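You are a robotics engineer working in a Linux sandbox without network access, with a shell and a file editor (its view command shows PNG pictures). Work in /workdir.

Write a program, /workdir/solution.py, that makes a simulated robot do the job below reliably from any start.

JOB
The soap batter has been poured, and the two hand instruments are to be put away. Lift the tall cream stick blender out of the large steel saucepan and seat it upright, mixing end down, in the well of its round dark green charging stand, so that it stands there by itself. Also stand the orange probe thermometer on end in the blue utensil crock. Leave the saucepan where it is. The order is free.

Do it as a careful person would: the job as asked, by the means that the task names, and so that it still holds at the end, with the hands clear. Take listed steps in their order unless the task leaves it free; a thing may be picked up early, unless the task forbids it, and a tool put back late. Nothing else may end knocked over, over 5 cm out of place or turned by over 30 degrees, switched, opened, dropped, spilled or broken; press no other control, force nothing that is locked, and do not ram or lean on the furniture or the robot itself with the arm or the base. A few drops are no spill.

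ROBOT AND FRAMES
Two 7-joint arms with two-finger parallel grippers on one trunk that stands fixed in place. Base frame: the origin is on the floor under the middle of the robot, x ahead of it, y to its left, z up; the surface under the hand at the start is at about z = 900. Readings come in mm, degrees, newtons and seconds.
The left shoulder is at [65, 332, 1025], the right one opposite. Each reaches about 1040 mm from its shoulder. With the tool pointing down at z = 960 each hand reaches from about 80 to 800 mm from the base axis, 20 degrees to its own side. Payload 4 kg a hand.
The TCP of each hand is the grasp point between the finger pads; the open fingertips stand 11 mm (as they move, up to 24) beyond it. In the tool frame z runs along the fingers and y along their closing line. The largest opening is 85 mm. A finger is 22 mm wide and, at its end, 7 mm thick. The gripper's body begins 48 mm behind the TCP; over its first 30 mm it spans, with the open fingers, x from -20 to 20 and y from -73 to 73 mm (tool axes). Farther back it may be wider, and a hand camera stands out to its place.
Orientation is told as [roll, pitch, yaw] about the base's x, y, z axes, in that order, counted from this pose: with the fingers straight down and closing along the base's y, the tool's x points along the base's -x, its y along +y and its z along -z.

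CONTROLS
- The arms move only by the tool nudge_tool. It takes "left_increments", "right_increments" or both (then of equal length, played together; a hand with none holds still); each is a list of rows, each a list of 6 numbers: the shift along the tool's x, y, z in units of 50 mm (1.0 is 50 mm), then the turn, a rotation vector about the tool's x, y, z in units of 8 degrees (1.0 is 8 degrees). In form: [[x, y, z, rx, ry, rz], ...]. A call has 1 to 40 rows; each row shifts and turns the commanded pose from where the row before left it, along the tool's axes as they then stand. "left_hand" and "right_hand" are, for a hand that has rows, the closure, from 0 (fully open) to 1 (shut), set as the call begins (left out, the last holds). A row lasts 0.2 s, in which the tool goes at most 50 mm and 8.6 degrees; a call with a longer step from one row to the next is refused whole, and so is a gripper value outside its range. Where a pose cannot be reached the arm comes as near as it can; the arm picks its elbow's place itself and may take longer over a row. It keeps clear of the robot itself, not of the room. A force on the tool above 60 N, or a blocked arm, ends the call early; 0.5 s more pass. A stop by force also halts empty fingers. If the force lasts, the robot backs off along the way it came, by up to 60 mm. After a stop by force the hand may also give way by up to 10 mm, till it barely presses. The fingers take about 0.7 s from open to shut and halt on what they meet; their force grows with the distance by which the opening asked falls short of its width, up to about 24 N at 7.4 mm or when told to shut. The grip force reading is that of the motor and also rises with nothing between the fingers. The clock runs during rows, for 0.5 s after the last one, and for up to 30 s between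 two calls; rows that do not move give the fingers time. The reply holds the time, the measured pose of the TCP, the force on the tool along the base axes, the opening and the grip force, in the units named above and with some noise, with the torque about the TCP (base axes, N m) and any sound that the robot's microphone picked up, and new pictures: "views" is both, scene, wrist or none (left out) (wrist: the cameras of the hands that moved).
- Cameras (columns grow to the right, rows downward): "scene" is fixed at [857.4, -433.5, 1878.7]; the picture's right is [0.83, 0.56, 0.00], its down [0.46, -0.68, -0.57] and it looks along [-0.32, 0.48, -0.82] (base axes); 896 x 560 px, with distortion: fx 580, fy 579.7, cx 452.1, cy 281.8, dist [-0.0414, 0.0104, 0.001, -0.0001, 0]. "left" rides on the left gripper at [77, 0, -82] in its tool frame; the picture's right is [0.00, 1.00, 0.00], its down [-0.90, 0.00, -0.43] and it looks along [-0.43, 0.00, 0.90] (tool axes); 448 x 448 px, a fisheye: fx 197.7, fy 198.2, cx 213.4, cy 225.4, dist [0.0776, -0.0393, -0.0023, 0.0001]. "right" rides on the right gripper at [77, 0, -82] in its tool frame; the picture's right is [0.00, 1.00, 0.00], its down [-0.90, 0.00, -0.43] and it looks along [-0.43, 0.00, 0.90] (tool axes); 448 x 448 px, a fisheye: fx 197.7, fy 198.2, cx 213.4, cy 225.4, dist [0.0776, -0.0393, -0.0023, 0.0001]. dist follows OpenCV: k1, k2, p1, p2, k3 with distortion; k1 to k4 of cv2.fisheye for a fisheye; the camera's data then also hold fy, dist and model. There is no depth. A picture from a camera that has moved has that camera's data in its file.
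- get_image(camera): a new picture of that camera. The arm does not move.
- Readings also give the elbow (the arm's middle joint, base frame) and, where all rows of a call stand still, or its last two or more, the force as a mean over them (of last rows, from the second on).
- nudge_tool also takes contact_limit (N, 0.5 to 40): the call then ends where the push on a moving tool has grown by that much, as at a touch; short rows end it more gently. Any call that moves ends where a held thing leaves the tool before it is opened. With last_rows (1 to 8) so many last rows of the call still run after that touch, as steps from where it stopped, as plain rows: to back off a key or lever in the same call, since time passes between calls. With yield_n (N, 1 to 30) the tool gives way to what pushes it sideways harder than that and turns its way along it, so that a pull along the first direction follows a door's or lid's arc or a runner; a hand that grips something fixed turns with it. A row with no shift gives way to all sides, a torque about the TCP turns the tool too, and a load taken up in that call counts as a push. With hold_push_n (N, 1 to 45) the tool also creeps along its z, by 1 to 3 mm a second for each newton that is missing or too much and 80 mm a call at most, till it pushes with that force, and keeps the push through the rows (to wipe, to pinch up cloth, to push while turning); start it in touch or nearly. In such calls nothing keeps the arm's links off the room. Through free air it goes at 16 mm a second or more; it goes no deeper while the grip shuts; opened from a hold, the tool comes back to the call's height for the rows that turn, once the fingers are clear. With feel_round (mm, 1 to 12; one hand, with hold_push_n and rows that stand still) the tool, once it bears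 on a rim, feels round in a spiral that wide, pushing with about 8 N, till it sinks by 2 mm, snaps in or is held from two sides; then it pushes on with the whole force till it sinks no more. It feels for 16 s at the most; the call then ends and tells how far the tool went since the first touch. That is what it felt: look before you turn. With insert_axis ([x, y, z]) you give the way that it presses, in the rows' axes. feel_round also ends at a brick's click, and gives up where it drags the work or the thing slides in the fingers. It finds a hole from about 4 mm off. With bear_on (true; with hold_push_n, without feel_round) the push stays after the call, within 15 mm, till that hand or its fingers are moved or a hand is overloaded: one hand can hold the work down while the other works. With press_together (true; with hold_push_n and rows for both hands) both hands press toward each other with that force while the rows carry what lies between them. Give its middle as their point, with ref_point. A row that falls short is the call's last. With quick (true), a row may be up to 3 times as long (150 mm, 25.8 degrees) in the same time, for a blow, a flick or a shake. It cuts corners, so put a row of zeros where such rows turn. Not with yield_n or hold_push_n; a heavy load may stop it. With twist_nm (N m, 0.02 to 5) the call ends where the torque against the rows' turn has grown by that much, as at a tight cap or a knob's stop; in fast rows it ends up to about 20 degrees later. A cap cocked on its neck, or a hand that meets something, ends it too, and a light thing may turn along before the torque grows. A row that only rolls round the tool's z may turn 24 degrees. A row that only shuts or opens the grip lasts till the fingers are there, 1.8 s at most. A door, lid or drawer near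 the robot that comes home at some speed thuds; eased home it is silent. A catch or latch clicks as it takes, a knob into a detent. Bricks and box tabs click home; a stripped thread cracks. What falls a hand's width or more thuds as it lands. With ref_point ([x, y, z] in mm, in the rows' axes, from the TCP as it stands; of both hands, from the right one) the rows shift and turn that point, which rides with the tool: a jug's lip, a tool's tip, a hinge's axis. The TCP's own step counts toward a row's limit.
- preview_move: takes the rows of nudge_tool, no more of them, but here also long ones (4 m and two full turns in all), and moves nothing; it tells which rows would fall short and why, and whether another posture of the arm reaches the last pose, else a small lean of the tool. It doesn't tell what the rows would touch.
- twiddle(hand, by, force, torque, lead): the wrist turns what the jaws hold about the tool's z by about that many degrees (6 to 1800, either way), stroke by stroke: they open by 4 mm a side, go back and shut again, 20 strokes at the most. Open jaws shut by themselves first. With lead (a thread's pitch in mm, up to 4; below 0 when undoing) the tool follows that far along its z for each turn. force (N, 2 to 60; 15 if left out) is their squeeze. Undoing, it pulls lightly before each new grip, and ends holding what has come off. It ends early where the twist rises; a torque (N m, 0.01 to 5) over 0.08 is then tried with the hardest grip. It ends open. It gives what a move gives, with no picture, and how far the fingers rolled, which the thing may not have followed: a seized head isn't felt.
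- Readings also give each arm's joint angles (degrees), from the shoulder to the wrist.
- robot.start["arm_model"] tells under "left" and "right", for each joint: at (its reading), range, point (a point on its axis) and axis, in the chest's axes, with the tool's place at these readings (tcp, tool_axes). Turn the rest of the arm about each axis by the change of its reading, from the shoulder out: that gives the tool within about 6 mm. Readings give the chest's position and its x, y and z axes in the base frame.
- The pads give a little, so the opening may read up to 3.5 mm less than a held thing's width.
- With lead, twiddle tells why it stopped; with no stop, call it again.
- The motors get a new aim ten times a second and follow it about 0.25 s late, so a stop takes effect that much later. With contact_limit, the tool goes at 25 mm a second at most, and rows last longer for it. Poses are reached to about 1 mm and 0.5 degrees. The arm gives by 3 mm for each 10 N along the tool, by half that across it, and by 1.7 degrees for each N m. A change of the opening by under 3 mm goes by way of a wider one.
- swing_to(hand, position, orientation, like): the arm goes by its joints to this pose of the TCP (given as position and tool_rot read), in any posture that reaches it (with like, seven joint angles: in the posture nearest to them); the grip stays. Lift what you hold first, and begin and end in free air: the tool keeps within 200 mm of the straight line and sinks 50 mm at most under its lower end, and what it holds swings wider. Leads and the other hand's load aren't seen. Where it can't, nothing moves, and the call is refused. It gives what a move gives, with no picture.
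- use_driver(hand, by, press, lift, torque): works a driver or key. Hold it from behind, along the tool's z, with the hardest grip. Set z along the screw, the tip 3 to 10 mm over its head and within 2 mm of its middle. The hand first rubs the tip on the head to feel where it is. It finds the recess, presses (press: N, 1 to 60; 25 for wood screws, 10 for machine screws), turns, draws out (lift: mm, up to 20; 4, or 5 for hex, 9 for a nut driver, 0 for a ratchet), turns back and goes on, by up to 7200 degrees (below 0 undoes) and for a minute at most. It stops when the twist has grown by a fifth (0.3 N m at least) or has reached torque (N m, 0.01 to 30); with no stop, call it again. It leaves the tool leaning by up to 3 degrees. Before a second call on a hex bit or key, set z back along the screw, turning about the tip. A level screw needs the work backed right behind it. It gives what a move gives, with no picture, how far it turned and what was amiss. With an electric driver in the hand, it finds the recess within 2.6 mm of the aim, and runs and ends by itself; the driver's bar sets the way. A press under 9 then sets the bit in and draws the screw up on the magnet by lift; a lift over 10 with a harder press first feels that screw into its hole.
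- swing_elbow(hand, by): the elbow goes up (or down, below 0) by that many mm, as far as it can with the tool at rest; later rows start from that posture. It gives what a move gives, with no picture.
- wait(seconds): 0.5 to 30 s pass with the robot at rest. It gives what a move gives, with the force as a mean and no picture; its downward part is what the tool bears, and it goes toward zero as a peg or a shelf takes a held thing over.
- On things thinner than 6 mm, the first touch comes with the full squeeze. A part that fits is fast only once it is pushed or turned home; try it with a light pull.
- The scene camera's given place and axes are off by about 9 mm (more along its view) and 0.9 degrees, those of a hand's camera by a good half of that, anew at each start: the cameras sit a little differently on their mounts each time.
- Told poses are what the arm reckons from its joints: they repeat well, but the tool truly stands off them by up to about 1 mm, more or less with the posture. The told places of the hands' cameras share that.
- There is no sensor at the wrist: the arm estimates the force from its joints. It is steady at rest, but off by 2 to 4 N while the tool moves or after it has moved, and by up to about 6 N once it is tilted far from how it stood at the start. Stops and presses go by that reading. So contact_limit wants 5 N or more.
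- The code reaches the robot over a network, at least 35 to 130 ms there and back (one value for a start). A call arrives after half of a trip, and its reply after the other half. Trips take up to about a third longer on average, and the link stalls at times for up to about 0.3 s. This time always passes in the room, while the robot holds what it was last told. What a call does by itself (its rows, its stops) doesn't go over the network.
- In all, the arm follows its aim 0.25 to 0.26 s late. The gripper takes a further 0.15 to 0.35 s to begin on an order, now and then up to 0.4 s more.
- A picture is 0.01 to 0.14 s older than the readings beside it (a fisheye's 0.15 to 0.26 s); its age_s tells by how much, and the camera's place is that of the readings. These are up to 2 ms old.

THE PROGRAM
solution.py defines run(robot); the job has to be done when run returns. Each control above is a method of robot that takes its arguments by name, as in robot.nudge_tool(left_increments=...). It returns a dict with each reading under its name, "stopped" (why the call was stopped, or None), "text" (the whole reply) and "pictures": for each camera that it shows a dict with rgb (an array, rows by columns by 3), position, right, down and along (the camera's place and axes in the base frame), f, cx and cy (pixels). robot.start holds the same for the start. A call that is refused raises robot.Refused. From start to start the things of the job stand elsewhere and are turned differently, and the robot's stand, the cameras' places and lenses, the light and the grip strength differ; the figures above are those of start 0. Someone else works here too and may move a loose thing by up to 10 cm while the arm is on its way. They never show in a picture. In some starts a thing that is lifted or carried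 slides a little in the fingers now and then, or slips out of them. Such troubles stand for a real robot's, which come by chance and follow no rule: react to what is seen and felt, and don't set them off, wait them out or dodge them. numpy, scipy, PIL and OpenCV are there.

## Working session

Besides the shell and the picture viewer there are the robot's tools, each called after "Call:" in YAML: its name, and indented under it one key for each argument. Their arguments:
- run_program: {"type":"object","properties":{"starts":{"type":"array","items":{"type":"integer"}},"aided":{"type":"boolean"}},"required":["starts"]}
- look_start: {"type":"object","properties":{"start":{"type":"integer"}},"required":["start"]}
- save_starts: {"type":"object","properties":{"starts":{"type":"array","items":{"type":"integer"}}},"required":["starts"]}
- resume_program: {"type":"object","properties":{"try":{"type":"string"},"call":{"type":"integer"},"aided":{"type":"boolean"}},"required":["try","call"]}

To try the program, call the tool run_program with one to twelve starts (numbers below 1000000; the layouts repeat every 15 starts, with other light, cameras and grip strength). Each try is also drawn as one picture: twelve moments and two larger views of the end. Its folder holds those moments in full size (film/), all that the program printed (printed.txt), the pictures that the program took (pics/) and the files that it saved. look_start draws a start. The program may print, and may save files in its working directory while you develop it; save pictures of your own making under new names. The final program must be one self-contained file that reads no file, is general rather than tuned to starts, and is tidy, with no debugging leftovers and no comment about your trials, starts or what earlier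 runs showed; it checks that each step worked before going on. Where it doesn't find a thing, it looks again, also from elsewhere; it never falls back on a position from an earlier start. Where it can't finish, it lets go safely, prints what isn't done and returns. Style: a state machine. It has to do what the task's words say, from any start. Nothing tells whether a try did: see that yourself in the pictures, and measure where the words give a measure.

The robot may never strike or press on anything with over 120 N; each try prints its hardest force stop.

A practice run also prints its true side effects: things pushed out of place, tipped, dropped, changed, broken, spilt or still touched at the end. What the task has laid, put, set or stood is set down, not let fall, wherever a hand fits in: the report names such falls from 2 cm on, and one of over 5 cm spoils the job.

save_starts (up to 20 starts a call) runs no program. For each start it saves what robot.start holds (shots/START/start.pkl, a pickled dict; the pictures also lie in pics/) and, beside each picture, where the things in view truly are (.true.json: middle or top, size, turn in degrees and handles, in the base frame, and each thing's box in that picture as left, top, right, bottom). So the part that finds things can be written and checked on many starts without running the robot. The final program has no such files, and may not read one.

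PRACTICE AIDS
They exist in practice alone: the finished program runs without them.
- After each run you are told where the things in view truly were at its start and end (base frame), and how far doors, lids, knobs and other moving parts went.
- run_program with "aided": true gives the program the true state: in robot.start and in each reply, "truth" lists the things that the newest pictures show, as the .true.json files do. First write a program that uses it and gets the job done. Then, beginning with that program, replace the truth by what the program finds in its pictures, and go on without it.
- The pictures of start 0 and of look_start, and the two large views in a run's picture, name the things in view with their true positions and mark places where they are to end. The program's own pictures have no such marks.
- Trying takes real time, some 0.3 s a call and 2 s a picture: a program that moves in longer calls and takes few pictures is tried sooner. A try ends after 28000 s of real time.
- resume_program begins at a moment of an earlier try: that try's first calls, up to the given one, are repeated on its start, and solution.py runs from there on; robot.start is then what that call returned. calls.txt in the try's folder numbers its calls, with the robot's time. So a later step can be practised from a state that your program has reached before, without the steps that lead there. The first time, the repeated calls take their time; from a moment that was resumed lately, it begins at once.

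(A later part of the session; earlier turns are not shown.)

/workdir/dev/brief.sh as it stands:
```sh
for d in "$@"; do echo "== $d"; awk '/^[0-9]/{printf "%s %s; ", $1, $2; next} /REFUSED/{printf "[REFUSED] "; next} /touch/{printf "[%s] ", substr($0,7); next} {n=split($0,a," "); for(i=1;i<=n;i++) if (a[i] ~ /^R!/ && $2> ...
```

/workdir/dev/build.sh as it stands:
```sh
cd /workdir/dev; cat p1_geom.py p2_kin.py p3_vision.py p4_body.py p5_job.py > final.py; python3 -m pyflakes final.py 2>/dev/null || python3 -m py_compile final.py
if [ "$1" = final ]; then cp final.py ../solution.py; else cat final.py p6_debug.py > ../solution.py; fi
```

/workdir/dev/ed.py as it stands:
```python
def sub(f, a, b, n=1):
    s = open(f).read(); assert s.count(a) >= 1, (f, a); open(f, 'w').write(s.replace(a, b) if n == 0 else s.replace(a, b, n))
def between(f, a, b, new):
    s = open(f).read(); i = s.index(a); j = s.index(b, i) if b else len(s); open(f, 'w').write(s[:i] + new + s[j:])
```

```bash
cd /workdir; sed -n 900,1200p dev/final.py
```

```text
# ---------------------------------------------------------------- choosing poses

# A pose for a hand and the arm's posture there; style tells how the grip that follows is made.
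Plan = namedtuple('Plan', 'cost hand pose posture style')

CASE_OPENING, CASE_HOVER = 54.0, 85.0
CROCK_HOVER = CROCK_HEIGHT - CROCK_FLOOR + 35
CROCK_LEAN = 4.0
BLENDER_HOVER = 150.0
OVER_THE_FINGERS = np.array([-0.1, 0.0, 1.0])  # the middle of a hand camera's free view, in tool axes


def best_first(plans):
    return sorted((plan for plan in plans if np.isfinite(plan.cost)), key=lambda plan: plan.cost)


def effort(a, b):
    return np.abs(a - b).sum(-1) / 300


def approaches(arm, hovers, *goals):
    """For each hover pose its posture, and the strain there and at the goals that are reached from it."""
    postures, strain = arm.postures(hovers)
    for poses in goals:
        near, reached = arm.solve(poses, postures, 12)
        strain = strain + np.where(reached, arm.strain(near), np.inf)
    return postures, strain


def thermometer_grip(thermometer, thickness, lean, side, roll):
    """The tool's pose for a pinch of the lying case, leaning toward the probe, with the camera on either side.

    A case that lies on its edge is taken nearer to its middle, so that no finger comes on its key.
    """
    along = unit(thermometer.R[:, 0] * [1, 1, 0])
    R = turn(along, roll) @ turn(np.cross(along, UP), lean) @ axes_from(-UP, side * along)
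    fingertips = [(x, y, z) for x in (-11, 11) for y, z in ((-23, 22.5), (23, 22.5), (-34, 19.5), (34, 19.5))]
    p = thermometer.p - (4 if thickness > CASE_THICKNESS else 15) * along - (23.5 - thickness / 2) * R[:, 2]
    return Pose(np.append(p[:2], COUNTER + 2.5 - (fingertips @ R[2]).min()), R)


def thermometer_release(crock, held, thickness, azimuth, lean):
    """The tool's pose when the held thermometer stands on its tip, leaning just short of the crock's rim."""
    R = facing(azimuth, lean) @ TOOL_DOWN
    foot = np.sign(lean) * (CROCK_MOUTH - thickness / 2) - (CROCK_HEIGHT - CROCK_FLOOR) * np.tan(np.radians(lean))
    tip = crock.p + CROCK_FLOOR * UP + foot * heading(azimuth)
    return Pose(tip - R @ TIP, R) @ held.inverse()


def blender_hold(dip):
    """The blender's pose in the frame of a tool that grips its body, dipping by so many degrees."""
    R = facing(0, dip)
    return Pose(BLENDER_GRIP * UP - 4 * R[:, 2], R).inverse()


def blender_grip(foot, held, azimuth):
    """The tool's pose, pointing along azimuth, when the held blender stands upright at foot."""
    return Pose(foot, turn(UP, azimuth)) @ Pose(held.p, axes_from(held.R[:, 2], UP)).inverse()


class Planner:
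    """Chooses poses for the hands. Posts are what stands about; doubts are where something may be."""

    def __init__(self, body, posts, doubts):
        self.body, self.posts, self.doubts = body, posts, doubts

    def crowding(self, pose, opening):
        """A cost that grows as the hand comes near the posts or into the doubts."""
        balls = balls_at(pose, hand_balls(opening))
        clear = gap(balls, self.posts)
        if clear < 2:
            return np.inf
        return (max(22 - clear, 0) / 10) ** 2 + 1.5 * ramp(gap(balls, self.doubts), 0, -30)

    def over_crock(self, hand, held, thickness, crock, posture):
        """Poses over the crock from which the hand, coming from this posture, may stand the thermometer in it."""
        choices = []
        for style in itertools.product(range(0, 360, 20), (CROCK_LEAN, -CROCK_LEAN)):
            pose = thermometer_release(crock, held, thickness, *style)
            cost = self.crowding(pose, CASE_OPENING)
            if np.isfinite(cost):
                choices.append((cost, pose, style))
        if not choices:
            return []
        costs, poses, styles = zip(*choices)
        hovers = [pose.shifted(CROCK_HOVER * UP) for pose in poses]
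        postures, strains = approaches(self.body.arms[hand], hovers, poses, [pose.backed(70) for pose in poses])
        return best_first(Plan(cost + 0.7 * strain + effort(posture, q), hand, hover, q, style)
                          for cost, strain, hover, q, style in zip(costs, strains, hovers, postures, styles))

    def over_thermometer(self, thermometer, thickness, crock):
        """Poses over the lying thermometer for grips with which the crock can be reached too."""
        plans = []
        for hand, side, lean in itertools.product(HANDS, (-1, 1), range(-20, 41, 10)):
            styles = [(lean, side, roll) for roll in (0, -10, 10)]
            grips = [thermometer_grip(thermometer, thickness, *style) for style in styles]
            if gap(balls_at(grips[0], hand_balls(CASE_OPENING)[:7]), [CLUTTER]) < -35:
                continue
            hovers = [grip.shifted(CASE_HOVER * UP) for grip in grips]
            postures, strains = approaches(self.body.arms[hand], hovers, grips)
            if np.isinf(strains).all():
                continue
            held = grips[0].inverse() @ thermometer
            releases = self.over_crock(hand, held, thickness, crock, postures[strains.argmin()])
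            grazing = max(angle_between(CAMERA - held.p, held.R[:, 2]) - 45, 0) / 20
            for style, grip, hover, posture, strain in zip(styles, grips, hovers, postures, strains):
                cost = strain + self.crowding(grip, CASE_OPENING) + (releases[0].cost if releases else np.inf)
                cost += abs(style[2]) / 8 + ((lean - 20) / 25) ** 2 + grazing ** 2
                cost += effort(self.body.joints(hand), posture) / 2 + 1.5 * (hand == 'left')
                plans.append(Plan(cost, hand, hover, posture, style))
        return best_first(plans)

    def before_upright(self, hand, foot, held):
        """Poses a little way back from grips on a blender that stands at foot."""
        arm = self.body.arms[hand]
        azimuths = [bearing(foot - arm.shoulder) + off for off in range(-45, 46, 15)]
        grips = [blender_grip(foot, held, azimuth) for azimuth in azimuths]
        hovers = [grip.backed(BLENDER_HOVER).shifted(60 * UP) for grip in grips]
        postures, strains = approaches(arm, hovers, grips, [grip.shifted(215 * UP) for grip in grips])
        crowdings = [max(self.crowding(pose, WIDEST) for pose in (grip, grip.backed(110), hover))
                     for grip, hover in zip(grips, hovers)]
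        return best_first(Plan(cost, hand, hover, posture, (held, azimuth))
                          for cost, hover, posture, azimuth in zip(strains + crowdings, hovers, postures, azimuths))

    def before_blender(self, blender, seat):
        """Poses before the blender for grips with which it can be seated too, each with the plan at the seat."""
        pairs = []
        for hand, dip in itertools.product(HANDS, (4, 14)):
            seats = self.before_upright(hand, seat, blender_hold(dip))
            if seats:
                extra = seats[0].cost + dip / 30 + (hand == 'right')
                pairs += [(plan._replace(cost=plan.cost + extra), seats[0])
                          for plan in self.before_upright(hand, blender, blender_hold(dip))]
        return sorted(pairs, key=lambda pair: pair[0].cost)

    def views(self, hand, marks, sight, busy):
        """Poses from which the hand's camera sees all the marks, and the first of them along about sight.

        They are picked from many postures at random; busy are the balls where the other arm will be.
        """
        arm, now = self.body.arms[hand], self.body.joints(hand)
        q = self.body.random.uniform((-130, -45, 0, 30, -100, -100, -150), (130, 60, 0, 130, 100, 100, 150), (80000, 7))
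        places, axes = arm.chain(q)[2:]
        eyes = places + axes @ CAMERA
        rays = marks[0] - eyes
        cost = arm.strain(q) + effort(now, q) + np.linalg.norm(rays, axis=1) / 130
        cost += (angle_between(rays, sight) / 30) ** 2 + ((angle_between(rays, -UP) - 55) / 15) ** 2
        for mark in marks:
            cost += (np.maximum(angle_between(mark - eyes, axes @ OVER_THE_FINGERS) - 22, 0) / 8) ** 2
        keep = np.argsort(cost)[:500]
        q, eyes, cost = q[keep], eyes[keep], cost[keep]
        balls = arm.balls(q, hand_balls(WIDEST))
        clear = gaps(balls, [], busy)
        cost += (np.maximum(170 - clear, 0) / 30) ** 2
        cost[(clear < 50) | (gaps(balls, self.posts + [HANDLES]) < 50)] = np.inf
        beams = np.insert(np.linspace(marks[0], eyes, 20, axis=1), 3, 40.0, axis=-1)
        screens = [post for post in self.posts if np.hypot(*(marks[0][:2] - post[:2])) > post[2]]
        cost += np.maximum(-gaps(beams, screens, busy), 0) / 12
        return best_first(Plan(*plan, None) for plan in zip(cost, itertools.repeat(hand), arm.poses(q), q))


# ---------------------------------------------------------------- the job

TASKS = {'thermometer': 'the thermometer is not standing in the crock',
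         'blender': 'the blender is not seated in its stand'}
NEEDS = {'thermometer': ('thermometer', 'crock'), 'blender': ('blender', 'stand')}
MOST_TRIES = 8
CORD_REACH = 245.0
LOOKOUTS = (('left', (750, 250), -15), ('right', (600, -200), 15),
            ('left', (650, 0), -60), ('right', (650, 50), 60))


class Job:
    """A state machine: each state is a method that does one step, checks it and gives the next state."""

    def __init__(self, robot):
        self.robot = robot
        self.body = Body(robot)
        self.world = World(self.body)
        self.done, self.lifted = set(), set()
        self.tries = dict.fromkeys(TASKS, 0)
        self.lookouts = list(LOOKOUTS)
        self.task = self.plan = self.pan = self.source = None
        self.close_in = False

    def run(self):
        state = self.take_stock
        while state:
            try:
                state = state()
            except (Trouble, self.robot.Refused) as trouble:
                print('%s: %s' % (state.__name__, trouble))
                state = self.recover
        for task in TASKS.keys() - self.done:
            print('Not done:', TASKS[task])

    # What the states share

    def look(self):
        """Checks the hold and takes pictures at rest; gives the cameras that show each thing."""
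        self.body.rest()
        if self.has_lost_hold():
            raise Trouble('the %s has left the fingers' % self.task)
        pictures = {camera: self.robot.get_image(camera=camera)['pictures'][camera] for camera in CAMERAS}
        things = [thing for thing in SHAPES if thing != 'thermometer' or thing not in self.done]
        shown = self.world.see(pictures, things)
        if shown['blender'] and 'blender' not in self.lifted:
            self.pan = self.world.pose('blender').p
        if self.holding(self.task):
            self.note_load(bool(shown[self.task]))
        return shown

    def note_load(self, seen):
        """Gives the held thing room, and the heavy blender room to slide down: more if it is not seen."""
        balls = BALLS[self.task]
        if self.task == 'blender':
            balls = np.vstack([balls, balls[0] - (0, 0, 25 if seen else 85, 0)])
        self.body.loads[self.plan.hand] = balls_at(self.world.poses[self.task], balls)

    def holding(self, thing):
        return self.world.holders.get(thing)

    def seat(self):
        return self.world.pose('stand').p + WELL_FLOOR * UP

    def thickness(self):
        """How high the thermometer's case is, the way it lies or last lay."""
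        return 2 * self.world.shapes['thermometer'].height

    def posts(self, blender=True):
        """Upright cylinders round what stands on the counter; a tall thing not yet found may be anywhere ahead."""
        sizes = {'stand': (STAND_RADIUS, STAND_HEIGHT), 'crock': (CROCK_RADIUS, CROCK_HEIGHT)}
        if 'thermometer' in self.done:
            sizes['crock'] = (CROCK_RADIUS + 15, CROCK_FLOOR + CASE_LENGTH + PROBE_LENGTH + 5)
        if blender and not self.holding('blender'):
            sizes['blender'] = (33, WELL_FLOOR + BLENDER_HEIGHT)
        posts = [(*self.pan[:2], PAN_REACH, COUNTER + PAN_HEIGHT)] if self.pan is not None else []
        for thing, (radius, height) in sizes.items():
            place = (*self.world.pose(thing).p[:2], radius) if thing in self.world.poses else (5600, 0, 5000)
            posts.append((*place, COUNTER + height))
        return posts

    def cord(self):
        """Where the stand's cord may be."""
        return [(*self.seat()[:2], CORD_REACH, COUNTER + 70)] if 'stand' in self.world.poses else []

    def planner(self, blender=True):
        handle = [(*self.pan[:2], HANDLE_REACH, COUNTER + PAN_HEIGHT)] if self.pan is not None else []
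        return Planner(self.body, self.posts(blender), self.cord() + handle)

    def watch(self, hand, marks, azimuth, postures):
        """Has the idle hand's camera watch the marks, clear of the other arm in these postures."""
        busy, sight = self.body.balls(other(hand), postures), facing(azimuth, 35)[:, 2]
        self.body.travel(self.planner().views(hand, marks, sight, busy), self.posts())
        self.body.set_fingers(hand, WIDEST)

    def marks(self):
        """The points to keep in view while the present task's thing is put away."""
        if self.task == 'thermometer':
            return [self.world.pose('crock').p + CROCK_HEIGHT * UP]
        return [self.seat() + 25 * UP, self.seat() + 300 * UP]

    def watch_anew(self):
        """Has the idle hand watch from another side."""
        self.withdraw()
        hand = other(self.plan.hand)
        azimuth = bearing(self.marks()[0] - self.body.pose(hand).p) + (45 if self.tries[self.task] % 2 else -45)
        self.watch(hand, self.marks(), azimuth, [self.body.joints(self.plan.hand)])

    def varied(self, plans):
        """The plans in an order that is left more to chance with every setback."""
        chance = 1.5 * max(self.tries[self.task] - 2, 0)
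        return sorted(plans, key=lambda plan: plan.cost + chance * self.body.random.random())

    def close_fingers(self, width, errors):
        hand = self.plan.hand
        self.source = self.world.pose(self.task)
        self.body.set_fingers(hand, 0)
        self.body.rest()
        if abs(self.body.opening(hand) - width) > 5:
            self.world.forget(self.task)
            raise Trouble('the fingers closed to %.0f mm' % self.body.opening(hand))
        self.world.hand_over(self.task, hand, errors)
        self.note_load(True)
        self.lifted.add(self.task)

    def has_lost_hold(self):
        return self.holding(self.task) and self.body.opening(self.plan.hand) < 8

    def let_go(self):
        """Notes that the hand is empty. The blender is looked for where it was held, the thermometer anywhere."""
        self.body.loads.pop(self.plan.hand)
        self.world.hand_over(self.task, None, (3, 3, 3, 1, 1, 0))
        if self.task == 'thermometer' or self.world.pose('blender').p[2] > COUNTER + WELL_FLOOR + 8:
            self.world.forget(self.task)

    def withdraw(self):
        """Takes the working hand out of the tight place it may be in: up with a load, else back and open."""
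        if not self.close_in:
            return
```

```bash
cd /workdir; sed -n 1200,1470p dev/final.py
```

```text
            return
        self.close_in = False
        body, hand = self.body, self.plan.hand
        pose = body.pose(hand)
        if self.holding(self.task):
            rim = CROCK_HEIGHT if self.task == 'thermometer' else PAN_HEIGHT
            body.retreat(hand, pose.shifted(max(body.shortfall(hand, rim), 0) * UP))
        else:
            body.set_fingers(hand, CASE_OPENING if self.task == 'thermometer' else WIDEST)
            body.retreat(hand, pose.backed(55), pose.backed(110).shifted(50 * pose.R[2, 2] * UP + 50 * UP))

    def is_in_crock(self, views):
        """Whether so many of the newest pictures show the orange case at one spot over the crock's mouth."""
        spots = np.mgrid[-75:76:3, -75:76:3, CROCK_HEIGHT + 10:CROCK_HEIGHT + 51:5].reshape(3, -1).T
        spots = self.world.pose('crock').p + spots[np.hypot(spots[:, 0], spots[:, 1]) < 75]
        votes = sum((share > 0.7) & seen for share, seen in
                    (picture.paint_at(ORANGE, spots) for picture in self.world.pictures.values()))
        return (votes >= views).sum() > 10

    def is_seated(self):
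        blender = self.world.pose('blender')
        off = blender.p - self.seat()
        return np.hypot(*off[:2]) < 12 and abs(off[2]) < 8 and angle_between(blender.R[:, 2], UP) < 4

    # States that find out where the job stands

    def take_stock(self):
        """Looks with all cameras, notes what is done, and picks what to do next."""
        poses = self.world.poses
        shown = self.look()
        views = 1 if 'thermometer' in self.done else 2
        if 'thermometer' in self.lifted and 'crock' in poses and self.is_in_crock(views):
            self.done.add('thermometer')
            self.world.forget('thermometer')
        else:
            self.done.discard('thermometer')
        if shown['blender'] and 'stand' in poses and self.is_seated():
            self.done.add('blender')
        else:
            self.done.discard('blender')
        tasks = [task for task in TASKS if task not in self.done and self.tries[task] < MOST_TRIES]
        if not tasks:
            return None
        unseen = any(not shown.get(thing) for thing in NEEDS[tasks[0]]) or 'blender' not in poses
        if unseen and self.lookouts:
            return self.look_around
        self.task = next((task for task in tasks if all(thing in poses for thing in NEEDS[task])), None)
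        if self.task is None:
            return None
        self.tries[self.task] += 1
        self.lookouts = list(LOOKOUTS)
        return self.reach_thermometer if self.task == 'thermometer' else self.reach_blender

    def look_around(self):
        """Turns a hand's camera on the next part of the counter."""
        hand, spot, azimuth = self.lookouts.pop(0)
        marks = [np.array([*spot, COUNTER + height]) for height in (150, 0, BLENDER_HEIGHT)]
        self.watch(hand, marks, azimuth, [self.body.joints(other(hand))])
        return self.take_stock

    def recover(self):
        """Gets the hand clear after a setback, and goes on with what it holds, if anything."""
        self.body.rest()
        if self.has_lost_hold():
            self.let_go()
        self.withdraw()
        self.world.doubt()
        if not self.holding(self.task):
            return self.take_stock
        self.tries[self.task] += 1
        if self.tries[self.task] > MOST_TRIES:
            return self.put_back
        self.look()
        return self.carry_thermometer if self.task == 'thermometer' else self.carry_blender

    def put_back(self):
        """Sets what is held down where it was taken from or, failing that, right where it is."""
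        body, hand = self.body, self.plan.hand
        goal = self.source @ self.world.poses[self.task].inverse()
        if self.tries[self.task] <= MOST_TRIES + 1:
            over = goal.shifted((body.pose(hand).p[2] - goal.p[2]) * UP)
            if np.linalg.norm(over.p - body.pose(hand).p) < 30:
                body.glide(hand, over, mm=15)
            else:
                body.carry(hand, [over.shifted(body.shortfall(hand, PAN_HEIGHT) * UP)], self.posts())
        lowest = balls_at(self.world.pose(self.task), BALLS[self.task])[:, 2].min()
        body.touch_down(hand, body.pose(hand).shifted((COUNTER - 25 - lowest) * UP), 5, 10)
        self.close_in = True
        return self.release

    # States for the thermometer

    def reach_thermometer(self):
        body, planner, thickness = self.body, self.planner(), self.thickness()
        thermometer, crock = self.world.pose('thermometer'), self.world.pose('crock')
        plans = self.varied(planner.over_thermometer(thermometer, thickness, crock))
        if not plans:
            raise Trouble('no grip on the thermometer can be reached')
        hand, idle = plans[0].hand, other(plans[0].hand)
        held = thermometer_grip(thermometer, thickness, *plans[0].style).inverse() @ thermometer
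        releases = planner.over_crock(hand, held, thickness, crock, plans[0].posture)
        self.watch(idle, self.marks(), -70 if idle == 'left' else 70,
                   [body.joints(hand), plans[0].posture] + [plan.posture for plan in releases[:2]])
        body.set_fingers(hand, CASE_OPENING)
        self.plan = body.travel([plan for plan in plans if plan.hand == hand], self.posts())
        return self.grip_thermometer

    def grip_thermometer(self):
        """Goes down in steps, and sees before each that the thermometer still lies there."""
        body, hand = self.body, self.plan.hand
        aim = self.plan.pose.shifted(-CASE_HOVER * UP)
        for height in (28, 0, None):
            shown = self.look()
            grip = thermometer_grip(self.world.pose('thermometer'), self.thickness(), *self.plan.style)
            step, slack = aim.step_to(grip), 6 if height is None else 20
            if not shown['thermometer'] or np.linalg.norm(step[:3]) > slack or np.linalg.norm(step[3:]) > 8:
                raise Trouble('the thermometer is not seen where it lay')
            if height is not None:
                aim, self.close_in = grip, True
                body.glide(hand, grip.shifted(height * UP), mm=20, contact_limit=12)
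        self.close_fingers(CASE_WIDTH + CASE_THICKNESS - self.thickness(), (1, 5, 1, 1, 1, 4))
        return self.lift_thermometer

    def lift_thermometer(self):
        """Tips the case up. Near the stand the probe may lie under the cord, so it is first drawn out lengthwise."""
        body, hand = self.body, self.plan.hand
        thermometer = self.world.pose('thermometer')
        tip = Pose(thermometer.at(TIP), thermometer.R)
        raised = tip.stepped(np.array([0, 0, 4, 0, 8, 0]))
        corners = [raised @ tip.inverse() @ body.pose(hand)]
        near_cord = gap(balls_at(thermometer, BALLS['thermometer'][4:]), self.cord()) < 0
        for _ in range(6 if near_cord else 0):
            drawn = corners[-1].shifted(-22 * raised.R[:, 0])
            poses = line(body.pose(hand), *corners, drawn, drawn.shifted(85 * UP))
            track = body.arms[hand].follow(body.joints(hand), poses)
            if len(track) < len(poses) or body.room(hand, track[-6:], self.posts()).min() < 8:
                break
            corners.append(drawn)
        body.retreat(hand, *corners, corners[-1].shifted(70 * UP), mm=15)
        self.look()
        if body.shortfall(hand, 0) > 0:
            raise Trouble('the thermometer has not come up from the counter')
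        self.close_in = False
        return self.carry_thermometer

    def carry_thermometer(self):
        body, hand = self.body, self.plan.hand
        held, crock = self.world.poses['thermometer'], self.world.pose('crock')
        plans = self.planner().over_crock(hand, held, self.thickness(), crock, body.joints(hand))
        self.plan = body.travel(self.varied(plans), self.posts())
        return self.stand_thermometer

    def stand_thermometer(self):
        """Lowers the case into the crock clear of its wall, then nearer to it till the tip touches the floor."""
        body, hand = self.body, self.plan.hand
        aim = self.plan.pose.shifted(-CROCK_HOVER * UP)
        azimuth, lean = self.plan.style
        inward = -8 * np.sign(lean) * heading(azimuth)
        for height in (110, 9, None):
            if not self.look()['crock']:
                self.watch_anew()
                raise Trouble('the crock is not seen')
            held, crock = self.world.poses['thermometer'], self.world.pose('crock')
            release = thermometer_release(crock, held, self.thickness(), azimuth, lean)
            if np.linalg.norm(release.p - aim.p) > 20 or np.isinf(self.planner().crowding(release, CASE_OPENING)):
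                raise Trouble('the crock or the held thermometer has shifted')
            aim, self.close_in = release, True
            over = release.shifted((body.pose(hand).p[2] - release.p[2]) * UP)
            if height is None:
                body.glide(hand, over, mm=3, contact_limit=12)
            else:
                body.glide(hand, over.shifted(inward), release.shifted(inward + height * UP), mm=20, contact_limit=12)
        touched = body.touch_down(hand, release.shifted(-12 * UP), 2, 6)
        if not touched or self.has_lost_hold() or body.pose(hand).p[2] > release.p[2] + 7:
            raise Trouble('the tip did not come to the floor of the crock')
        return self.release

    def release(self):
        self.let_go()
        self.withdraw()
        return self.take_stock

    # States for the blender

    def reach_blender(self):
        body = self.body
        pairs = self.planner(blender=False).before_blender(self.world.pose('blender').p, self.seat())
        if not pairs:
            raise Trouble('no grip on the blender can be reached')
        hand, seating = pairs[0][0].hand, pairs[0][1]

        def watch_stand():
            postures, _ = body.arms[hand].postures([blender_grip(self.seat(), *seating.style)])
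            self.watch(other(hand), self.marks(), seating.style[1] + (90 if hand == 'left' else -90), postures)

        hand_is_in_the_way = self.plan is not None and self.plan.hand == hand
        if not hand_is_in_the_way:
            watch_stand()
        body.set_fingers(hand, WIDEST)
        self.plan = body.travel(self.varied(plan for plan, _ in pairs if plan.hand == hand), self.posts())
        if hand_is_in_the_way:
            watch_stand()
        return self.grip_blender

    def grip_blender(self):
        """Goes in by steps, and sees before each that the blender still stands there."""
        body, hand = self.body, self.plan.hand
        aim = self.plan.pose.shifted(-60 * UP).backed(-BLENDER_HOVER)
        for back in (55, 0, None):
            shown = self.look()
            grip = blender_grip(self.world.pose('blender').p, *self.plan.style)
            if not shown['blender'] or np.linalg.norm(grip.p - aim.p) > (6 if back is None else 20):
                raise Trouble('the blender is not seen where it stood')
            if back is not None:
                aim, self.close_in = grip, True
                body.glide(hand, grip.backed(back), mm=18)
        self.close_fingers(BLENDER_WIDTH, (3, 3, 0.5, 0.4, 0.4, 0))
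        return self.lift_blender

    def lift_blender(self):
        """Lifts the bell well over the pan's rim. A blender that slides far down is set back for a new grip."""
        body, hand = self.body, self.plan.hand
        for _ in range(3):
            rise = body.shortfall(hand, PAN_HEIGHT)
            if rise < 12:
                break
            body.retreat(hand, body.pose(hand).shifted(rise * UP))
            self.look()
            slide = body.pose(hand).p[2] - self.world.pose('blender').p[2] - BLENDER_GRIP
            if slide > 30 and self.tries['blender'] < 5:
                return self.put_back
        self.close_in = False
        return self.carry_blender

    def carry_blender(self):
        body, hand, held = self.body, self.plan.hand, self.world.poses['blender']
        plans = self.planner().before_upright(hand, self.seat(), held)
        foot = np.append(self.seat()[:2], self.world.pose('blender').p[2] + body.shortfall(hand, STAND_HEIGHT))
        body.carry(hand, [blender_grip(foot, *plan.style) for plan in plans], self.posts())
        return self.seat_blender

    def seat_blender(self):
        """Lines the bell up just over the well, then lowers it till it rests on the well's floor."""
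        body, hand = self.body, self.plan.hand
        azimuth = bearing(body.pose(hand).R[:, 2])
        over_rim = (STAND_HEIGHT - WELL_FLOOR + 9) * UP
        for _ in range(5):
            shown = self.look()
            if not (shown['stand'] and shown['blender']):
                self.watch_anew()
                raise Trouble('the stand and the blender are not both seen')
            seated = blender_grip(self.seat(), self.world.poses['blender'], azimuth)
            blender = self.world.pose('blender')
            off = blender.p - self.seat() - over_rim
            if np.hypot(*off[:2]) > 60:
                raise Trouble('the stand is not under the blender')
            if np.hypot(*off[:2]) < 2 and off[2] < 6 and angle_between(blender.R[:, 2], UP) < 1.5:
                break
            self.close_in = True
            ready = seated.shifted(over_rim)
            body.glide(hand, ready.shifted(max(off[2], 0) * UP), ready, mm=15, contact_limit=12)
        touched = body.touch_down(hand, seated.shifted(-8 * UP), 3, 8)
        self.look()
        if not (touched and self.is_seated()):
            raise Trouble('the bell did not come to the floor of the well')
        return self.release


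def run(robot):
    Job(robot).run()
```

Call:
run_program:
  starts: [124,125,126,127,128,129,130,131,132,133,134,135]
  aided: true

```text
start 124: the program ran to its end; ended at 179 s after 122 calls; force stops 0; side effects: none; picture: runs/018_start124/film.png
truly, at the start (base frame, mm): cordless stick blender middle [773.0, 337.0, 1085.0], turned -76.0 degrees; blender's charging stand middle [675.0, -57.0, 920.0], turned -90.0 degrees; probe thermometer middle [470.0, 125.0, 909.0], turned -40.0 degrees; utensil crock middle [743.0, 103.0, 980.0], turned 151.0 degrees; saucepan of soap batter middle [766.0, 408.0, 963.0], turned -76.0 degrees; thermometer's on/off key middle [538.0, 68.0, 917.0], slid to -0.0 (shut 0.0, open 2.0)
truly, at the end (base frame, mm): cordless stick blender middle [674.0, -59.0, 1092.0], turned -109.0 degrees; blender's charging stand middle [675.0, -57.0, 920.0], turned -90.0 degrees; probe thermometer middle [713.0, 79.0, 1016.0], turned -136.0 degrees; utensil crock middle [743.0, 103.0, 980.0], turned 151.0 degrees; saucepan of soap batter middle [766.0, 408.0, 963.0], turned -76.0 degrees; blender's run key middle [674.0, -59.0, 1272.0], slid to -0.0 (shut 0.0, open 2.0); blender's charging stand cord middle [736.0, -158.0, 938.0]; blender's charging stand plug middle [829.0, -210.0, 921.0], turned -90.0 degrees
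truly, parts that move: thermometer's on/off key slides from 0 (shut) to 2 (open) mm: -0 at the start, -0 to -0 on the way, -0 at the end; blender's run key slides from 0 (shut) to 2 (open) mm: -0 at the start, -0 to -0 on the way, -0 at the end
grip_thermometer: the thermometer is not seen where it lay

start 125: the program ran to its end; ended at 153 s after 111 calls; force stops 0; side effects: none; picture: runs/018_start125/film.png
truly, at the start (base frame, mm): cordless stick blender middle [825.0, 265.0, 1085.0], turned -90.0 degrees; blender's charging stand middle [675.0, -107.0, 920.0], turned -90.0 degrees; probe thermometer middle [713.0, -316.0, 909.0], turned -112.0 degrees; utensil crock middle [513.0, 208.0, 980.0], turned -107.0 degrees; saucepan of soap batter middle [835.0, 335.0, 963.0], turned -90.0 degrees
truly, at the end (base frame, mm): cordless stick blender middle [679.0, -107.0, 1092.0], turned -120.0 degrees; blender's charging stand middle [675.0, -107.0, 920.0], turned -90.0 degrees; probe thermometer middle [551.0, 208.0, 1016.0], turned 10.0 degrees; utensil crock middle [513.0, 208.0, 980.0], turned -107.0 degrees; saucepan of soap batter middle [835.0, 335.0, 963.0], turned -90.0 degrees; blender's run key middle [679.0, -107.0, 1272.0], slid to -0.0 (shut 0.0, open 2.0); blender's charging stand cord middle [736.0, -208.0, 938.0]; blender's charging stand plug middle [829.0, -260.0, 921.0], turned -90.0 degrees
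truly, parts that move: thermometer's on/off key slides from 0 (shut) to 2 (open) mm: -0 at the start, -0 to -0 on the way, -0 at the end; blender's run key slides from 0 (shut) to 2 (open) mm: -0 at the start, -0 to -0 on the way, -0 at the end

start 126: the program ran to its end; ended at 147 s after 105 calls; force stops 0; side effects: none; picture: runs/018_start126/film.png
truly, at the start (base frame, mm): cordless stick blender middle [707.0, 360.0, 1085.0], turned -19.0 degrees; blender's charging stand middle [625.0, -107.0, 920.0], turned -90.0 degrees; probe thermometer middle [483.0, -160.0, 909.0], turned -85.0 degrees; utensil crock middle [633.0, 72.0, 980.0], turned 22.0 degrees; saucepan of soap batter middle [644.0, 393.0, 963.0], turned -19.0 degrees; thermometer's on/off key middle [491.0, -248.0, 917.0], slid to -0.0 (shut 0.0, open 2.0); blender's run key middle [707.0, 360.0, 1265.0], slid to -0.0 (shut 0.0, open 2.0)
truly, at the end (base frame, mm): cordless stick blender middle [626.0, -110.0, 1092.0], turned -65.0 degrees; blender's charging stand middle [625.0, -107.0, 920.0], turned -90.0 degrees; probe thermometer middle [671.0, 72.0, 1016.0], turned 1.0 degrees; utensil crock middle [633.0, 72.0, 980.0], turned 22.0 degrees; saucepan of soap batter middle [644.0, 393.0, 963.0], turned -19.0 degrees; blender's run key middle [626.0, -110.0, 1272.0], slid to -0.0 (shut 0.0, open 2.0); blender's charging stand cord middle [686.0, -208.0, 938.0]; blender's charging stand plug middle [779.0, -260.0, 921.0], turned -90.0 degrees; whisk middle [900.0, -415.0, 927.0], turned 0.0 degrees
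truly, parts that move: thermometer's on/off key slides from 0 (shut) to 2 (open) mm: -0 at the start, -0 to -0 on the way, -0 at the end; blender's run key slides from 0 (shut) to 2 (open) mm: -0 at the start, -0 to -0 on the way, -0 at the end; kitchen scale tare button slides from 0 (shut) to 2 (open) mm: -0 at the start, -0 to -0 on the way, -0 at the end

start 127: the program ran to its end; ended at 182 s after 126 calls; force stops 0; side effects: none; picture: runs/018_start127/film.png
truly, at the start (base frame, mm): cordless stick blender middle [825.0, 215.0, 1085.0], turned -90.0 degrees; blender's charging stand middle [675.0, -157.0, 920.0], turned -90.0 degrees; probe thermometer middle [544.0, -264.0, 909.0], turned 93.0 degrees; utensil crock middle [506.0, 101.0, 980.0], turned 166.0 degrees; saucepan of soap batter middle [835.0, 285.0, 963.0], turned -90.0 degrees
truly, at the end (base frame, mm): cordless stick blender middle [675.0, -158.0, 1092.0], turned -120.0 degrees; blender's charging stand middle [675.0, -157.0, 920.0], turned -90.0 degrees; probe thermometer middle [499.0, 138.0, 1016.0], turned 102.0 degrees; utensil crock middle [506.0, 101.0, 980.0], turned 166.0 degrees; saucepan of soap batter middle [835.0, 285.0, 963.0], turned -90.0 degrees; blender's run key middle [675.0, -158.0, 1272.0], slid to -0.0 (shut 0.0, open 2.0); thermometer's on/off key middle [499.0, 140.0, 1105.0], slid to -0.0 (shut 0.0, open 2.0); blender's charging stand cord middle [736.0, -258.0, 938.0]; blender's charging stand plug middle [829.0, -310.0, 921.0], turned -90.0 degrees
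truly, parts that move: thermometer's on/off key slides from 0 (shut) to 2 (open) mm: -0 at the start, -0 to -0 on the way, -0 at the end; blender's run key slides from 0 (shut) to 2 (open) mm: -0 at the start, -0 to -0 on the way, -0 at the end
grip_thermometer: the thermometer is not seen where it lay

start 128: the program ran to its end; ended at 157 s after 107 calls; force stops 0; side effects: none; picture: runs/018_start128/film.png
truly, at the start (base frame, mm): cordless stick blender middle [848.0, 286.0, 1085.0], turned 17.0 degrees; blender's charging stand middle [725.0, -157.0, 920.0], turned -90.0 degrees; probe thermometer middle [463.0, -299.0, 909.0], turned 81.0 degrees; utensil crock middle [552.0, -79.0, 980.0], turned 19.0 degrees; saucepan of soap batter middle [777.0, 275.0, 963.0], turned 17.0 degrees; thermometer's on/off key middle [477.0, -211.0, 917.0], slid to -0.0 (shut 0.0, open 2.0)
truly, at the end (base frame, mm): cordless stick blender middle [723.0, -159.0, 1092.0], turned -16.0 degrees; blender's charging stand middle [725.0, -157.0, 920.0], turned -90.0 degrees; probe thermometer middle [545.0, -119.0, 1016.0], turned -86.0 degrees; utensil crock middle [552.0, -79.0, 980.0], turned 19.0 degrees; saucepan of soap batter middle [777.0, 275.0, 963.0], turned 17.0 degrees; blender's run key middle [723.0, -159.0, 1272.0], slid to -0.0 (shut 0.0, open 2.0); blender's charging stand cord middle [786.0, -258.0, 938.0]; blender's charging stand plug middle [879.0, -310.0, 921.0], turned -90.0 degrees
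truly, parts that move: thermometer's on/off key slides from 0 (shut) to 2 (open) mm: -0 at the start, -0 to -0 on the way, -0 at the end; blender's run key slides from 0 (shut) to 2 (open) mm: -0 at the start, -0 to -0 on the way, -0 at the end

start 129: the program ran to its end; ended at 166 s after 123 calls; force stops 0; side effects: none; picture: runs/018_start129/film.png
truly, at the start (base frame, mm): cordless stick blender middle [798.0, 253.0, 1085.0], turned -90.0 degrees; blender's charging stand middle [725.0, -107.0, 920.0], turned -90.0 degrees; probe thermometer middle [679.0, -360.0, 909.0], turned 160.0 degrees; utensil crock middle [515.0, 279.0, 980.0], turned -1.0 degrees; saucepan of soap batter middle [809.0, 324.0, 963.0], turned -90.0 degrees
truly, at the end (base frame, mm): cordless stick blender middle [724.0, -108.0, 1092.0], turned -117.0 degrees; blender's charging stand middle [725.0, -107.0, 920.0], turned -90.0 degrees; probe thermometer middle [496.0, 246.0, 1016.0], turned -121.0 degrees; utensil crock middle [515.0, 279.0, 980.0], turned -1.0 degrees; saucepan of soap batter middle [809.0, 324.0, 963.0], turned -90.0 degrees; blender's run key middle [724.0, -108.0, 1272.0], slid to -0.0 (shut 0.0, open 2.0); blender's charging stand cord middle [786.0, -208.0, 938.0]
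truly, parts that move: blender's run key slides from 0 (shut) to 2 (open) mm: -0 at the start, -0 to -0 on the way, -0 at the end; thermometer's on/off key slides from 0 (shut) to 2 (open) mm: -0 at the start, -0 to -0 on the way, -0 at the end
grip_thermometer: the thermometer is not seen where it lay

start 130: the program ran to its end; ended at 186 s after 135 calls; force stops 0; side effects: none; picture: runs/018_start130/film.png
truly, at the start (base frame, mm): cordless stick blender middle [762.0, 359.0, 1085.0], turned -30.0 degrees; blender's charging stand middle [675.0, -57.0, 920.0], turned -90.0 degrees; probe thermometer middle [476.0, -72.0, 909.0], turned 136.0 degrees; utensil crock middle [574.0, 109.0, 980.0], turned 20.0 degrees; saucepan of soap batter middle [706.0, 403.0, 963.0], turned -30.0 degrees; thermometer's on/off key middle [412.0, -10.0, 917.0], slid to -0.0 (shut 0.0, open 2.0)
truly, at the end (base frame, mm): cordless stick blender middle [675.0, -61.0, 1092.0], turned -59.0 degrees; blender's charging stand middle [675.0, -57.0, 920.0], turned -90.0 degrees; probe thermometer middle [604.0, 133.0, 1016.0], turned 33.0 degrees; utensil crock middle [574.0, 109.0, 980.0], turned 20.0 degrees; saucepan of soap batter middle [706.0, 403.0, 963.0], turned -30.0 degrees; blender's run key middle [675.0, -61.0, 1272.0], slid to -0.0 (shut 0.0, open 2.0); thermometer's on/off key middle [604.0, 131.0, 1105.0], slid to -0.0 (shut 0.0, open 2.0); blender's charging stand cord middle [736.0, -158.0, 938.0]; blender's charging stand plug middle [829.0, -210.0, 921.0], turned -90.0 degrees; whisk middle [950.0, -365.0, 927.0], turned 0.0 degrees
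truly, parts that move: thermometer's on/off key slides from 0 (shut) to 2 (open) mm: -0 at the start, -0 to -0 on the way, -0 at the end; blender's run key slides from 0 (shut) to 2 (open) mm: -0 at the start, -0 to -0 on the way, -0 at the end

start 131: the program ran to its end; ended at 176 s after 109 calls; force stops 0; side effects: none; picture: runs/018_start131/film.png
truly, at the start (base frame, mm): cordless stick blender middle [753.0, 386.0, 1085.0], turned 3.0 degrees; blender's charging stand middle [675.0, -107.0, 920.0], turned -90.0 degrees; probe thermometer middle [493.0, -219.0, 909.0], turned -129.0 degrees; utensil crock middle [753.0, 41.0, 980.0], turned -92.0 degrees; saucepan of soap batter middle [682.0, 393.0, 963.0], turned 3.0 degrees; thermometer's on/off key middle [437.0, -287.0, 917.0], slid to -0.0 (shut 0.0, open 2.0)
truly, at the end (base frame, mm): cordless stick blender middle [675.0, -108.0, 1092.0], turned -37.0 degrees; blender's charging stand middle [675.0, -107.0, 920.0], turned -90.0 degrees; probe thermometer middle [725.0, 15.0, 1016.0], turned -142.0 degrees; utensil crock middle [753.0, 41.0, 980.0], turned -92.0 degrees; saucepan of soap batter middle [682.0, 393.0, 963.0], turned 3.0 degrees; blender's run key middle [675.0, -108.0, 1272.0], slid to -0.0 (shut 0.0, open 2.0); blender's charging stand cord middle [736.0, -208.0, 938.0]; blender's charging stand plug middle [829.0, -260.0, 921.0], turned -90.0 degrees
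truly, parts that move: thermometer's on/off key slides from 0 (shut) to 2 (open) mm: -0 at the start, -0 to -0 on the way, -0 at the end; blender's run key slides from 0 (shut) to 2 (open) mm: -0 at the start, -0 to -0 on the way, -0 at the end; kitchen scale tare button slides from 0 (shut) to 2 (open) mm: -0 at the start, -0 to -0 on the way, -0 at the end

start 132: the program ran to its end; ended at 183 s after 132 calls; force stops 0; side effects: none; picture: runs/018_start132/film.png
truly, at the start (base frame, mm): cordless stick blender middle [840.0, 206.0, 1085.0], turned 23.0 degrees; blender's charging stand middle [725.0, -257.0, 920.0], turned -90.0 degrees; probe thermometer middle [524.0, -253.0, 909.0], turned -175.0 degrees; utensil crock middle [478.0, -142.0, 980.0], turned -169.0 degrees; saucepan of soap batter middle [771.0, 187.0, 963.0], turned 23.0 degrees
truly, at the end (base frame, mm): cordless stick blender middle [724.0, -257.0, 1092.0], turned -9.0 degrees; blender's charging stand middle [725.0, -257.0, 920.0], turned -90.0 degrees; probe thermometer middle [470.0, -180.0, 1016.0], turned -110.0 degrees; utensil crock middle [478.0, -142.0, 980.0], turned -169.0 degrees; saucepan of soap batter middle [771.0, 187.0, 963.0], turned 23.0 degrees; blender's run key middle [724.0, -257.0, 1272.0], slid to -0.0 (shut 0.0, open 2.0); blender's charging stand cord middle [786.0, -358.0, 938.0]
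truly, parts that move: blender's run key slides from 0 (shut) to 2 (open) mm: -0 at the start, -0 to -0 on the way, -0 at the end; thermometer's on/off key slides from 0 (shut) to 2 (open) mm: -0 at the start, -0 to -0 on the way, -0 at the end; kitchen scale tare button slides from 0 (shut) to 2 (open) mm: -0 at the start, -0 to -0 on the way, -0 at the end
lift_thermometer: the thermometer has left the fingers

start 133: the program ran to its end; ended at 145 s after 106 calls; force stops 0; side effects: none; picture: runs/018_start133/film.png
truly, at the start (base frame, mm): cordless stick blender middle [832.0, 241.0, 1085.0], turned -38.0 degrees; blender's charging stand middle [725.0, -157.0, 920.0], turned -90.0 degrees; probe thermometer middle [684.0, -347.0, 909.0], turned -116.0 degrees; utensil crock middle [474.0, -4.0, 980.0], turned -85.0 degrees; saucepan of soap batter middle [783.0, 293.0, 963.0], turned -38.0 degrees
truly, at the end (base frame, mm): cordless stick blender middle [726.0, -158.0, 1092.0], turned -67.0 degrees; blender's charging stand middle [725.0, -157.0, 920.0], turned -90.0 degrees; probe thermometer middle [510.0, -18.0, 1016.0], turned -22.0 degrees; utensil crock middle [474.0, -4.0, 980.0], turned -85.0 degrees; saucepan of soap batter middle [783.0, 293.0, 963.0], turned -38.0 degrees; blender's run key middle [726.0, -158.0, 1272.0], slid to -0.0 (shut 0.0, open 2.0); blender's charging stand cord middle [786.0, -258.0, 938.0]; blender's charging stand plug middle [879.0, -310.0, 921.0], turned -90.0 degrees
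truly, parts that move: thermometer's on/off key slides from 0 (shut) to 2 (open) mm: -0 at the start, -0 to -0 on the way, -0 at the end; blender's run key slides from 0 (shut) to 2 (open) mm: -0 at the start, -0 to -0 on the way, -0 at the end

start 134: the program ran to its end; ended at 154 s after 103 calls; force stops 0; side effects: none; picture: runs/018_start134/film.png
truly, at the start (base frame, mm): cordless stick blender middle [825.0, 265.0, 1085.0], turned -90.0 degrees; blender's charging stand middle [675.0, -107.0, 920.0], turned -90.0 degrees; probe thermometer middle [478.0, -344.0, 909.0], turned 149.0 degrees; utensil crock middle [605.0, 248.0, 980.0], turned 112.0 degrees; saucepan of soap batter middle [835.0, 336.0, 963.0], turned -90.0 degrees; thermometer's on/off key middle [401.0, -299.0, 917.0], slid to -0.0 (shut 0.0, open 2.0)
truly, at the end (base frame, mm): cordless stick blender middle [676.0, -106.0, 1092.0], turned -120.0 degrees; blender's charging stand middle [675.0, -107.0, 920.0], turned -90.0 degrees; probe thermometer middle [577.0, 222.0, 1016.0], turned -143.0 degrees; utensil crock middle [605.0, 248.0, 980.0], turned 112.0 degrees; saucepan of soap batter middle [835.0, 336.0, 963.0], turned -90.0 degrees; blender's run key middle [676.0, -106.0, 1272.0], slid to -0.0 (shut 0.0, open 2.0); blender's charging stand cord middle [736.0, -208.0, 938.0]; blender's charging stand plug middle [829.0, -260.0, 921.0], turned -90.0 degrees
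truly, parts that move: thermometer's on/off key slides from 0 (shut) to 2 (open) mm: -0 at the start, -0 to -0 on the way, -0 at the end; blender's run key slides from 0 (shut) to 2 (open) mm: -0 at the start, -0 to -0 on the way, -0 at the end

start 135: the program ran to its end; ended at 167 s after 111 calls; force stops 0; side effects: none; picture: runs/018_start135/film.png
truly, at the start (base frame, mm): cordless stick blender middle [812.0, 372.0, 1085.0], turned -7.0 degrees; blender's charging stand middle [675.0, -57.0, 920.0], turned -90.0 degrees; probe thermometer middle [486.0, -283.0, 909.0], turned -2.0 degrees; utensil crock middle [461.0, 102.0, 980.0], turned 175.0 degrees; saucepan of soap batter middle [743.0, 391.0, 963.0], turned -7.0 degrees; thermometer's on/off key middle [575.0, -286.0, 917.0], slid to -0.0 (shut 0.0, open 2.0)
truly, at the end (base frame, mm): cordless stick blender middle [674.0, -56.0, 1092.0], turned -42.0 degrees; blender's charging stand middle [675.0, -57.0, 920.0], turned -90.0 degrees; probe thermometer middle [467.0, 65.0, 1016.0], turned -85.0 degrees; utensil crock middle [461.0, 102.0, 980.0], turned 175.0 degrees; saucepan of soap batter middle [743.0, 391.0, 963.0], turned -7.0 degrees; blender's run key middle [674.0, -56.0, 1272.0], slid to -0.0 (shut 0.0, open 2.0); thermometer's on/off key middle [469.0, 48.0, 1103.0], slid to -0.0 (shut 0.0, open 2.0); blender's charging stand cord middle [736.0, -158.0, 938.0]
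truly, parts that move: thermometer's on/off key slides from 0 (shut) to 2 (open) mm: -0 at the start, -0 to -0 on the way, -0 at the end; blender's run key slides from 0 (shut) to 2 (open) mm: -0 at the start, -0 to -0 on the way, -0 at the end
```

```bash
cd /workdir; sh dev/brief.sh 018_start130 018_start132 018_start124 2>&1 | cut -c1-220 | head -120
```

```text
== 018_start130
0 take_stock; 1 reach_th; 21 grip_th; 36 lift_th; 41 carry_th; 52 stand_th; [touch True [-0.3  0.6 10.2]] 71 release; 75 take_stock; (R!th2) 76 reach_bl; 97 grip_bl; 111 lift_bl; (R!bl0) 116 put_back; [touch True [-0.4 -
== 018_start132
0 take_stock; 1 reach_th; 19 grip_th; 33 lift_th; 37 recover; 43 take_stock; (R!th0) 44 reach_th; 57 grip_th; 73 lift_th; 79 carry_th; 89 stand_th; [touch True [ 0.4  0.7 12. ]] 110 release; 114 take_stock; (R!th2) 115 r
== 018_start124
0 take_stock; 1 reach_th; 28 grip_th; (R!th0) 34 recover; 38 take_stock; 39 reach_th; 54 grip_th; 68 lift_th; 71 carry_th; 82 stand_th; [touch True [-0.5  0.2 13.5]] 102 release; 106 take_stock; (R!th2) 107 reach_bl; 130
```

View /workdir/runs/018_start130/film.png

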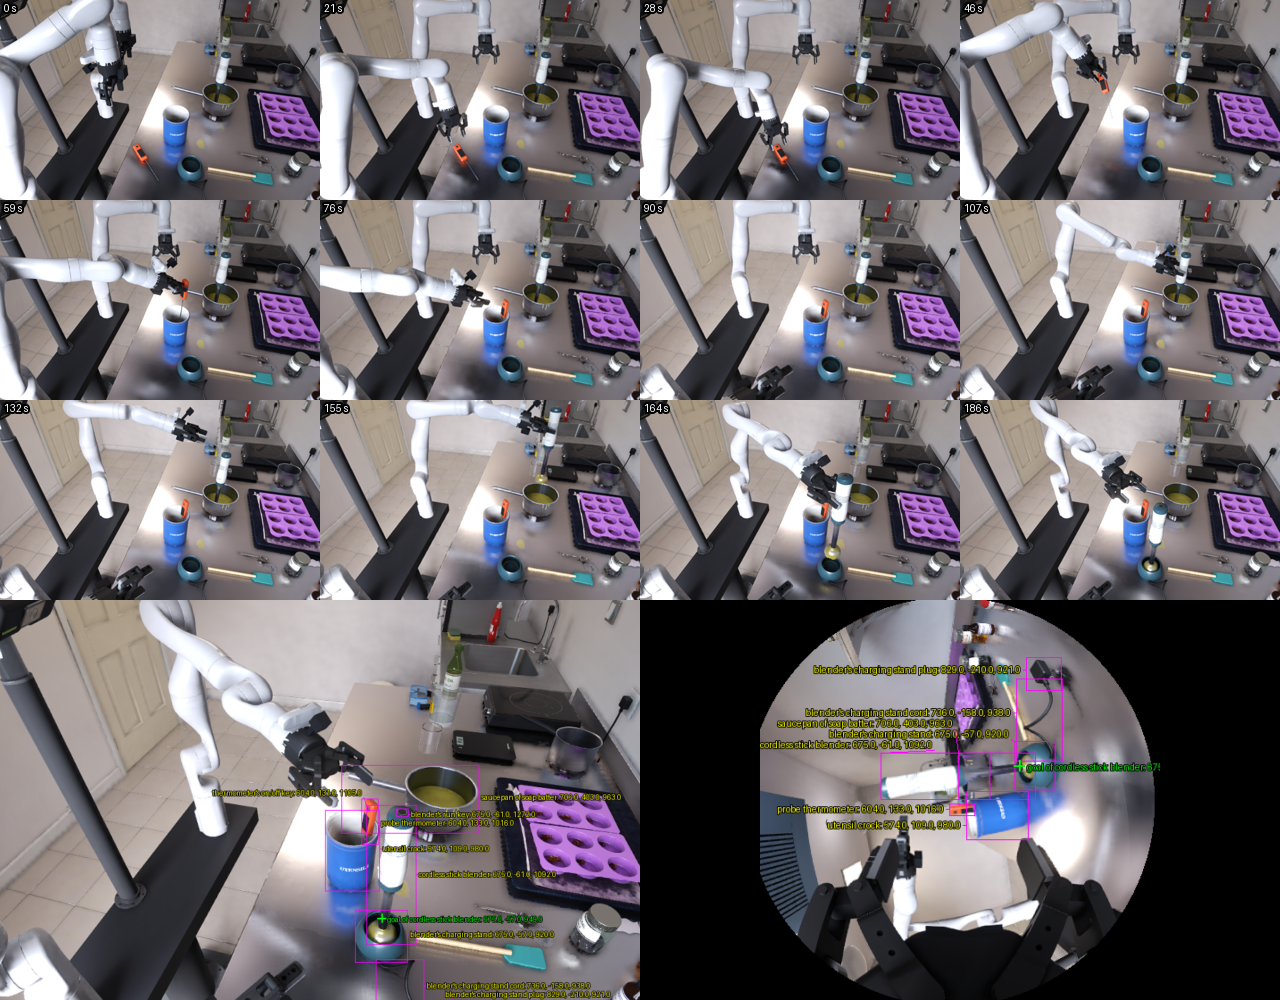

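```bash
cd /workdir/dev; python3 - <<'EOF'
from ed import sub
sub('p5_job.py', """            if slide > 30 and self.tries['blender'] < 5:
                return self.put_back
""", """            if slide > 30 and self.tries['blender'] < 5:
                print('lift_blender: the blender has slid %.0f mm down in the fingers' % slide)
                return self.put_back
""")
EOF
sh build.sh final; cd ..; cmp solution.py dev/final.py && echo same; awk 'length>120' solution.py | wc -l; grep -n -i -E "truth|debug|trace|open\(|pickle|start [0-9]|trial|earlier" solution.py; grep -n "print(" solution.py; cp solution.py dev/final_v1.py
```

```text
same
0
1092:                print('%s: %s' % (state.__name__, trouble))
1095:            print('Not done:', TASKS[task])
1430:                print('lift_blender: the blender has slid %.0f mm down in the fingers' % slide)
```

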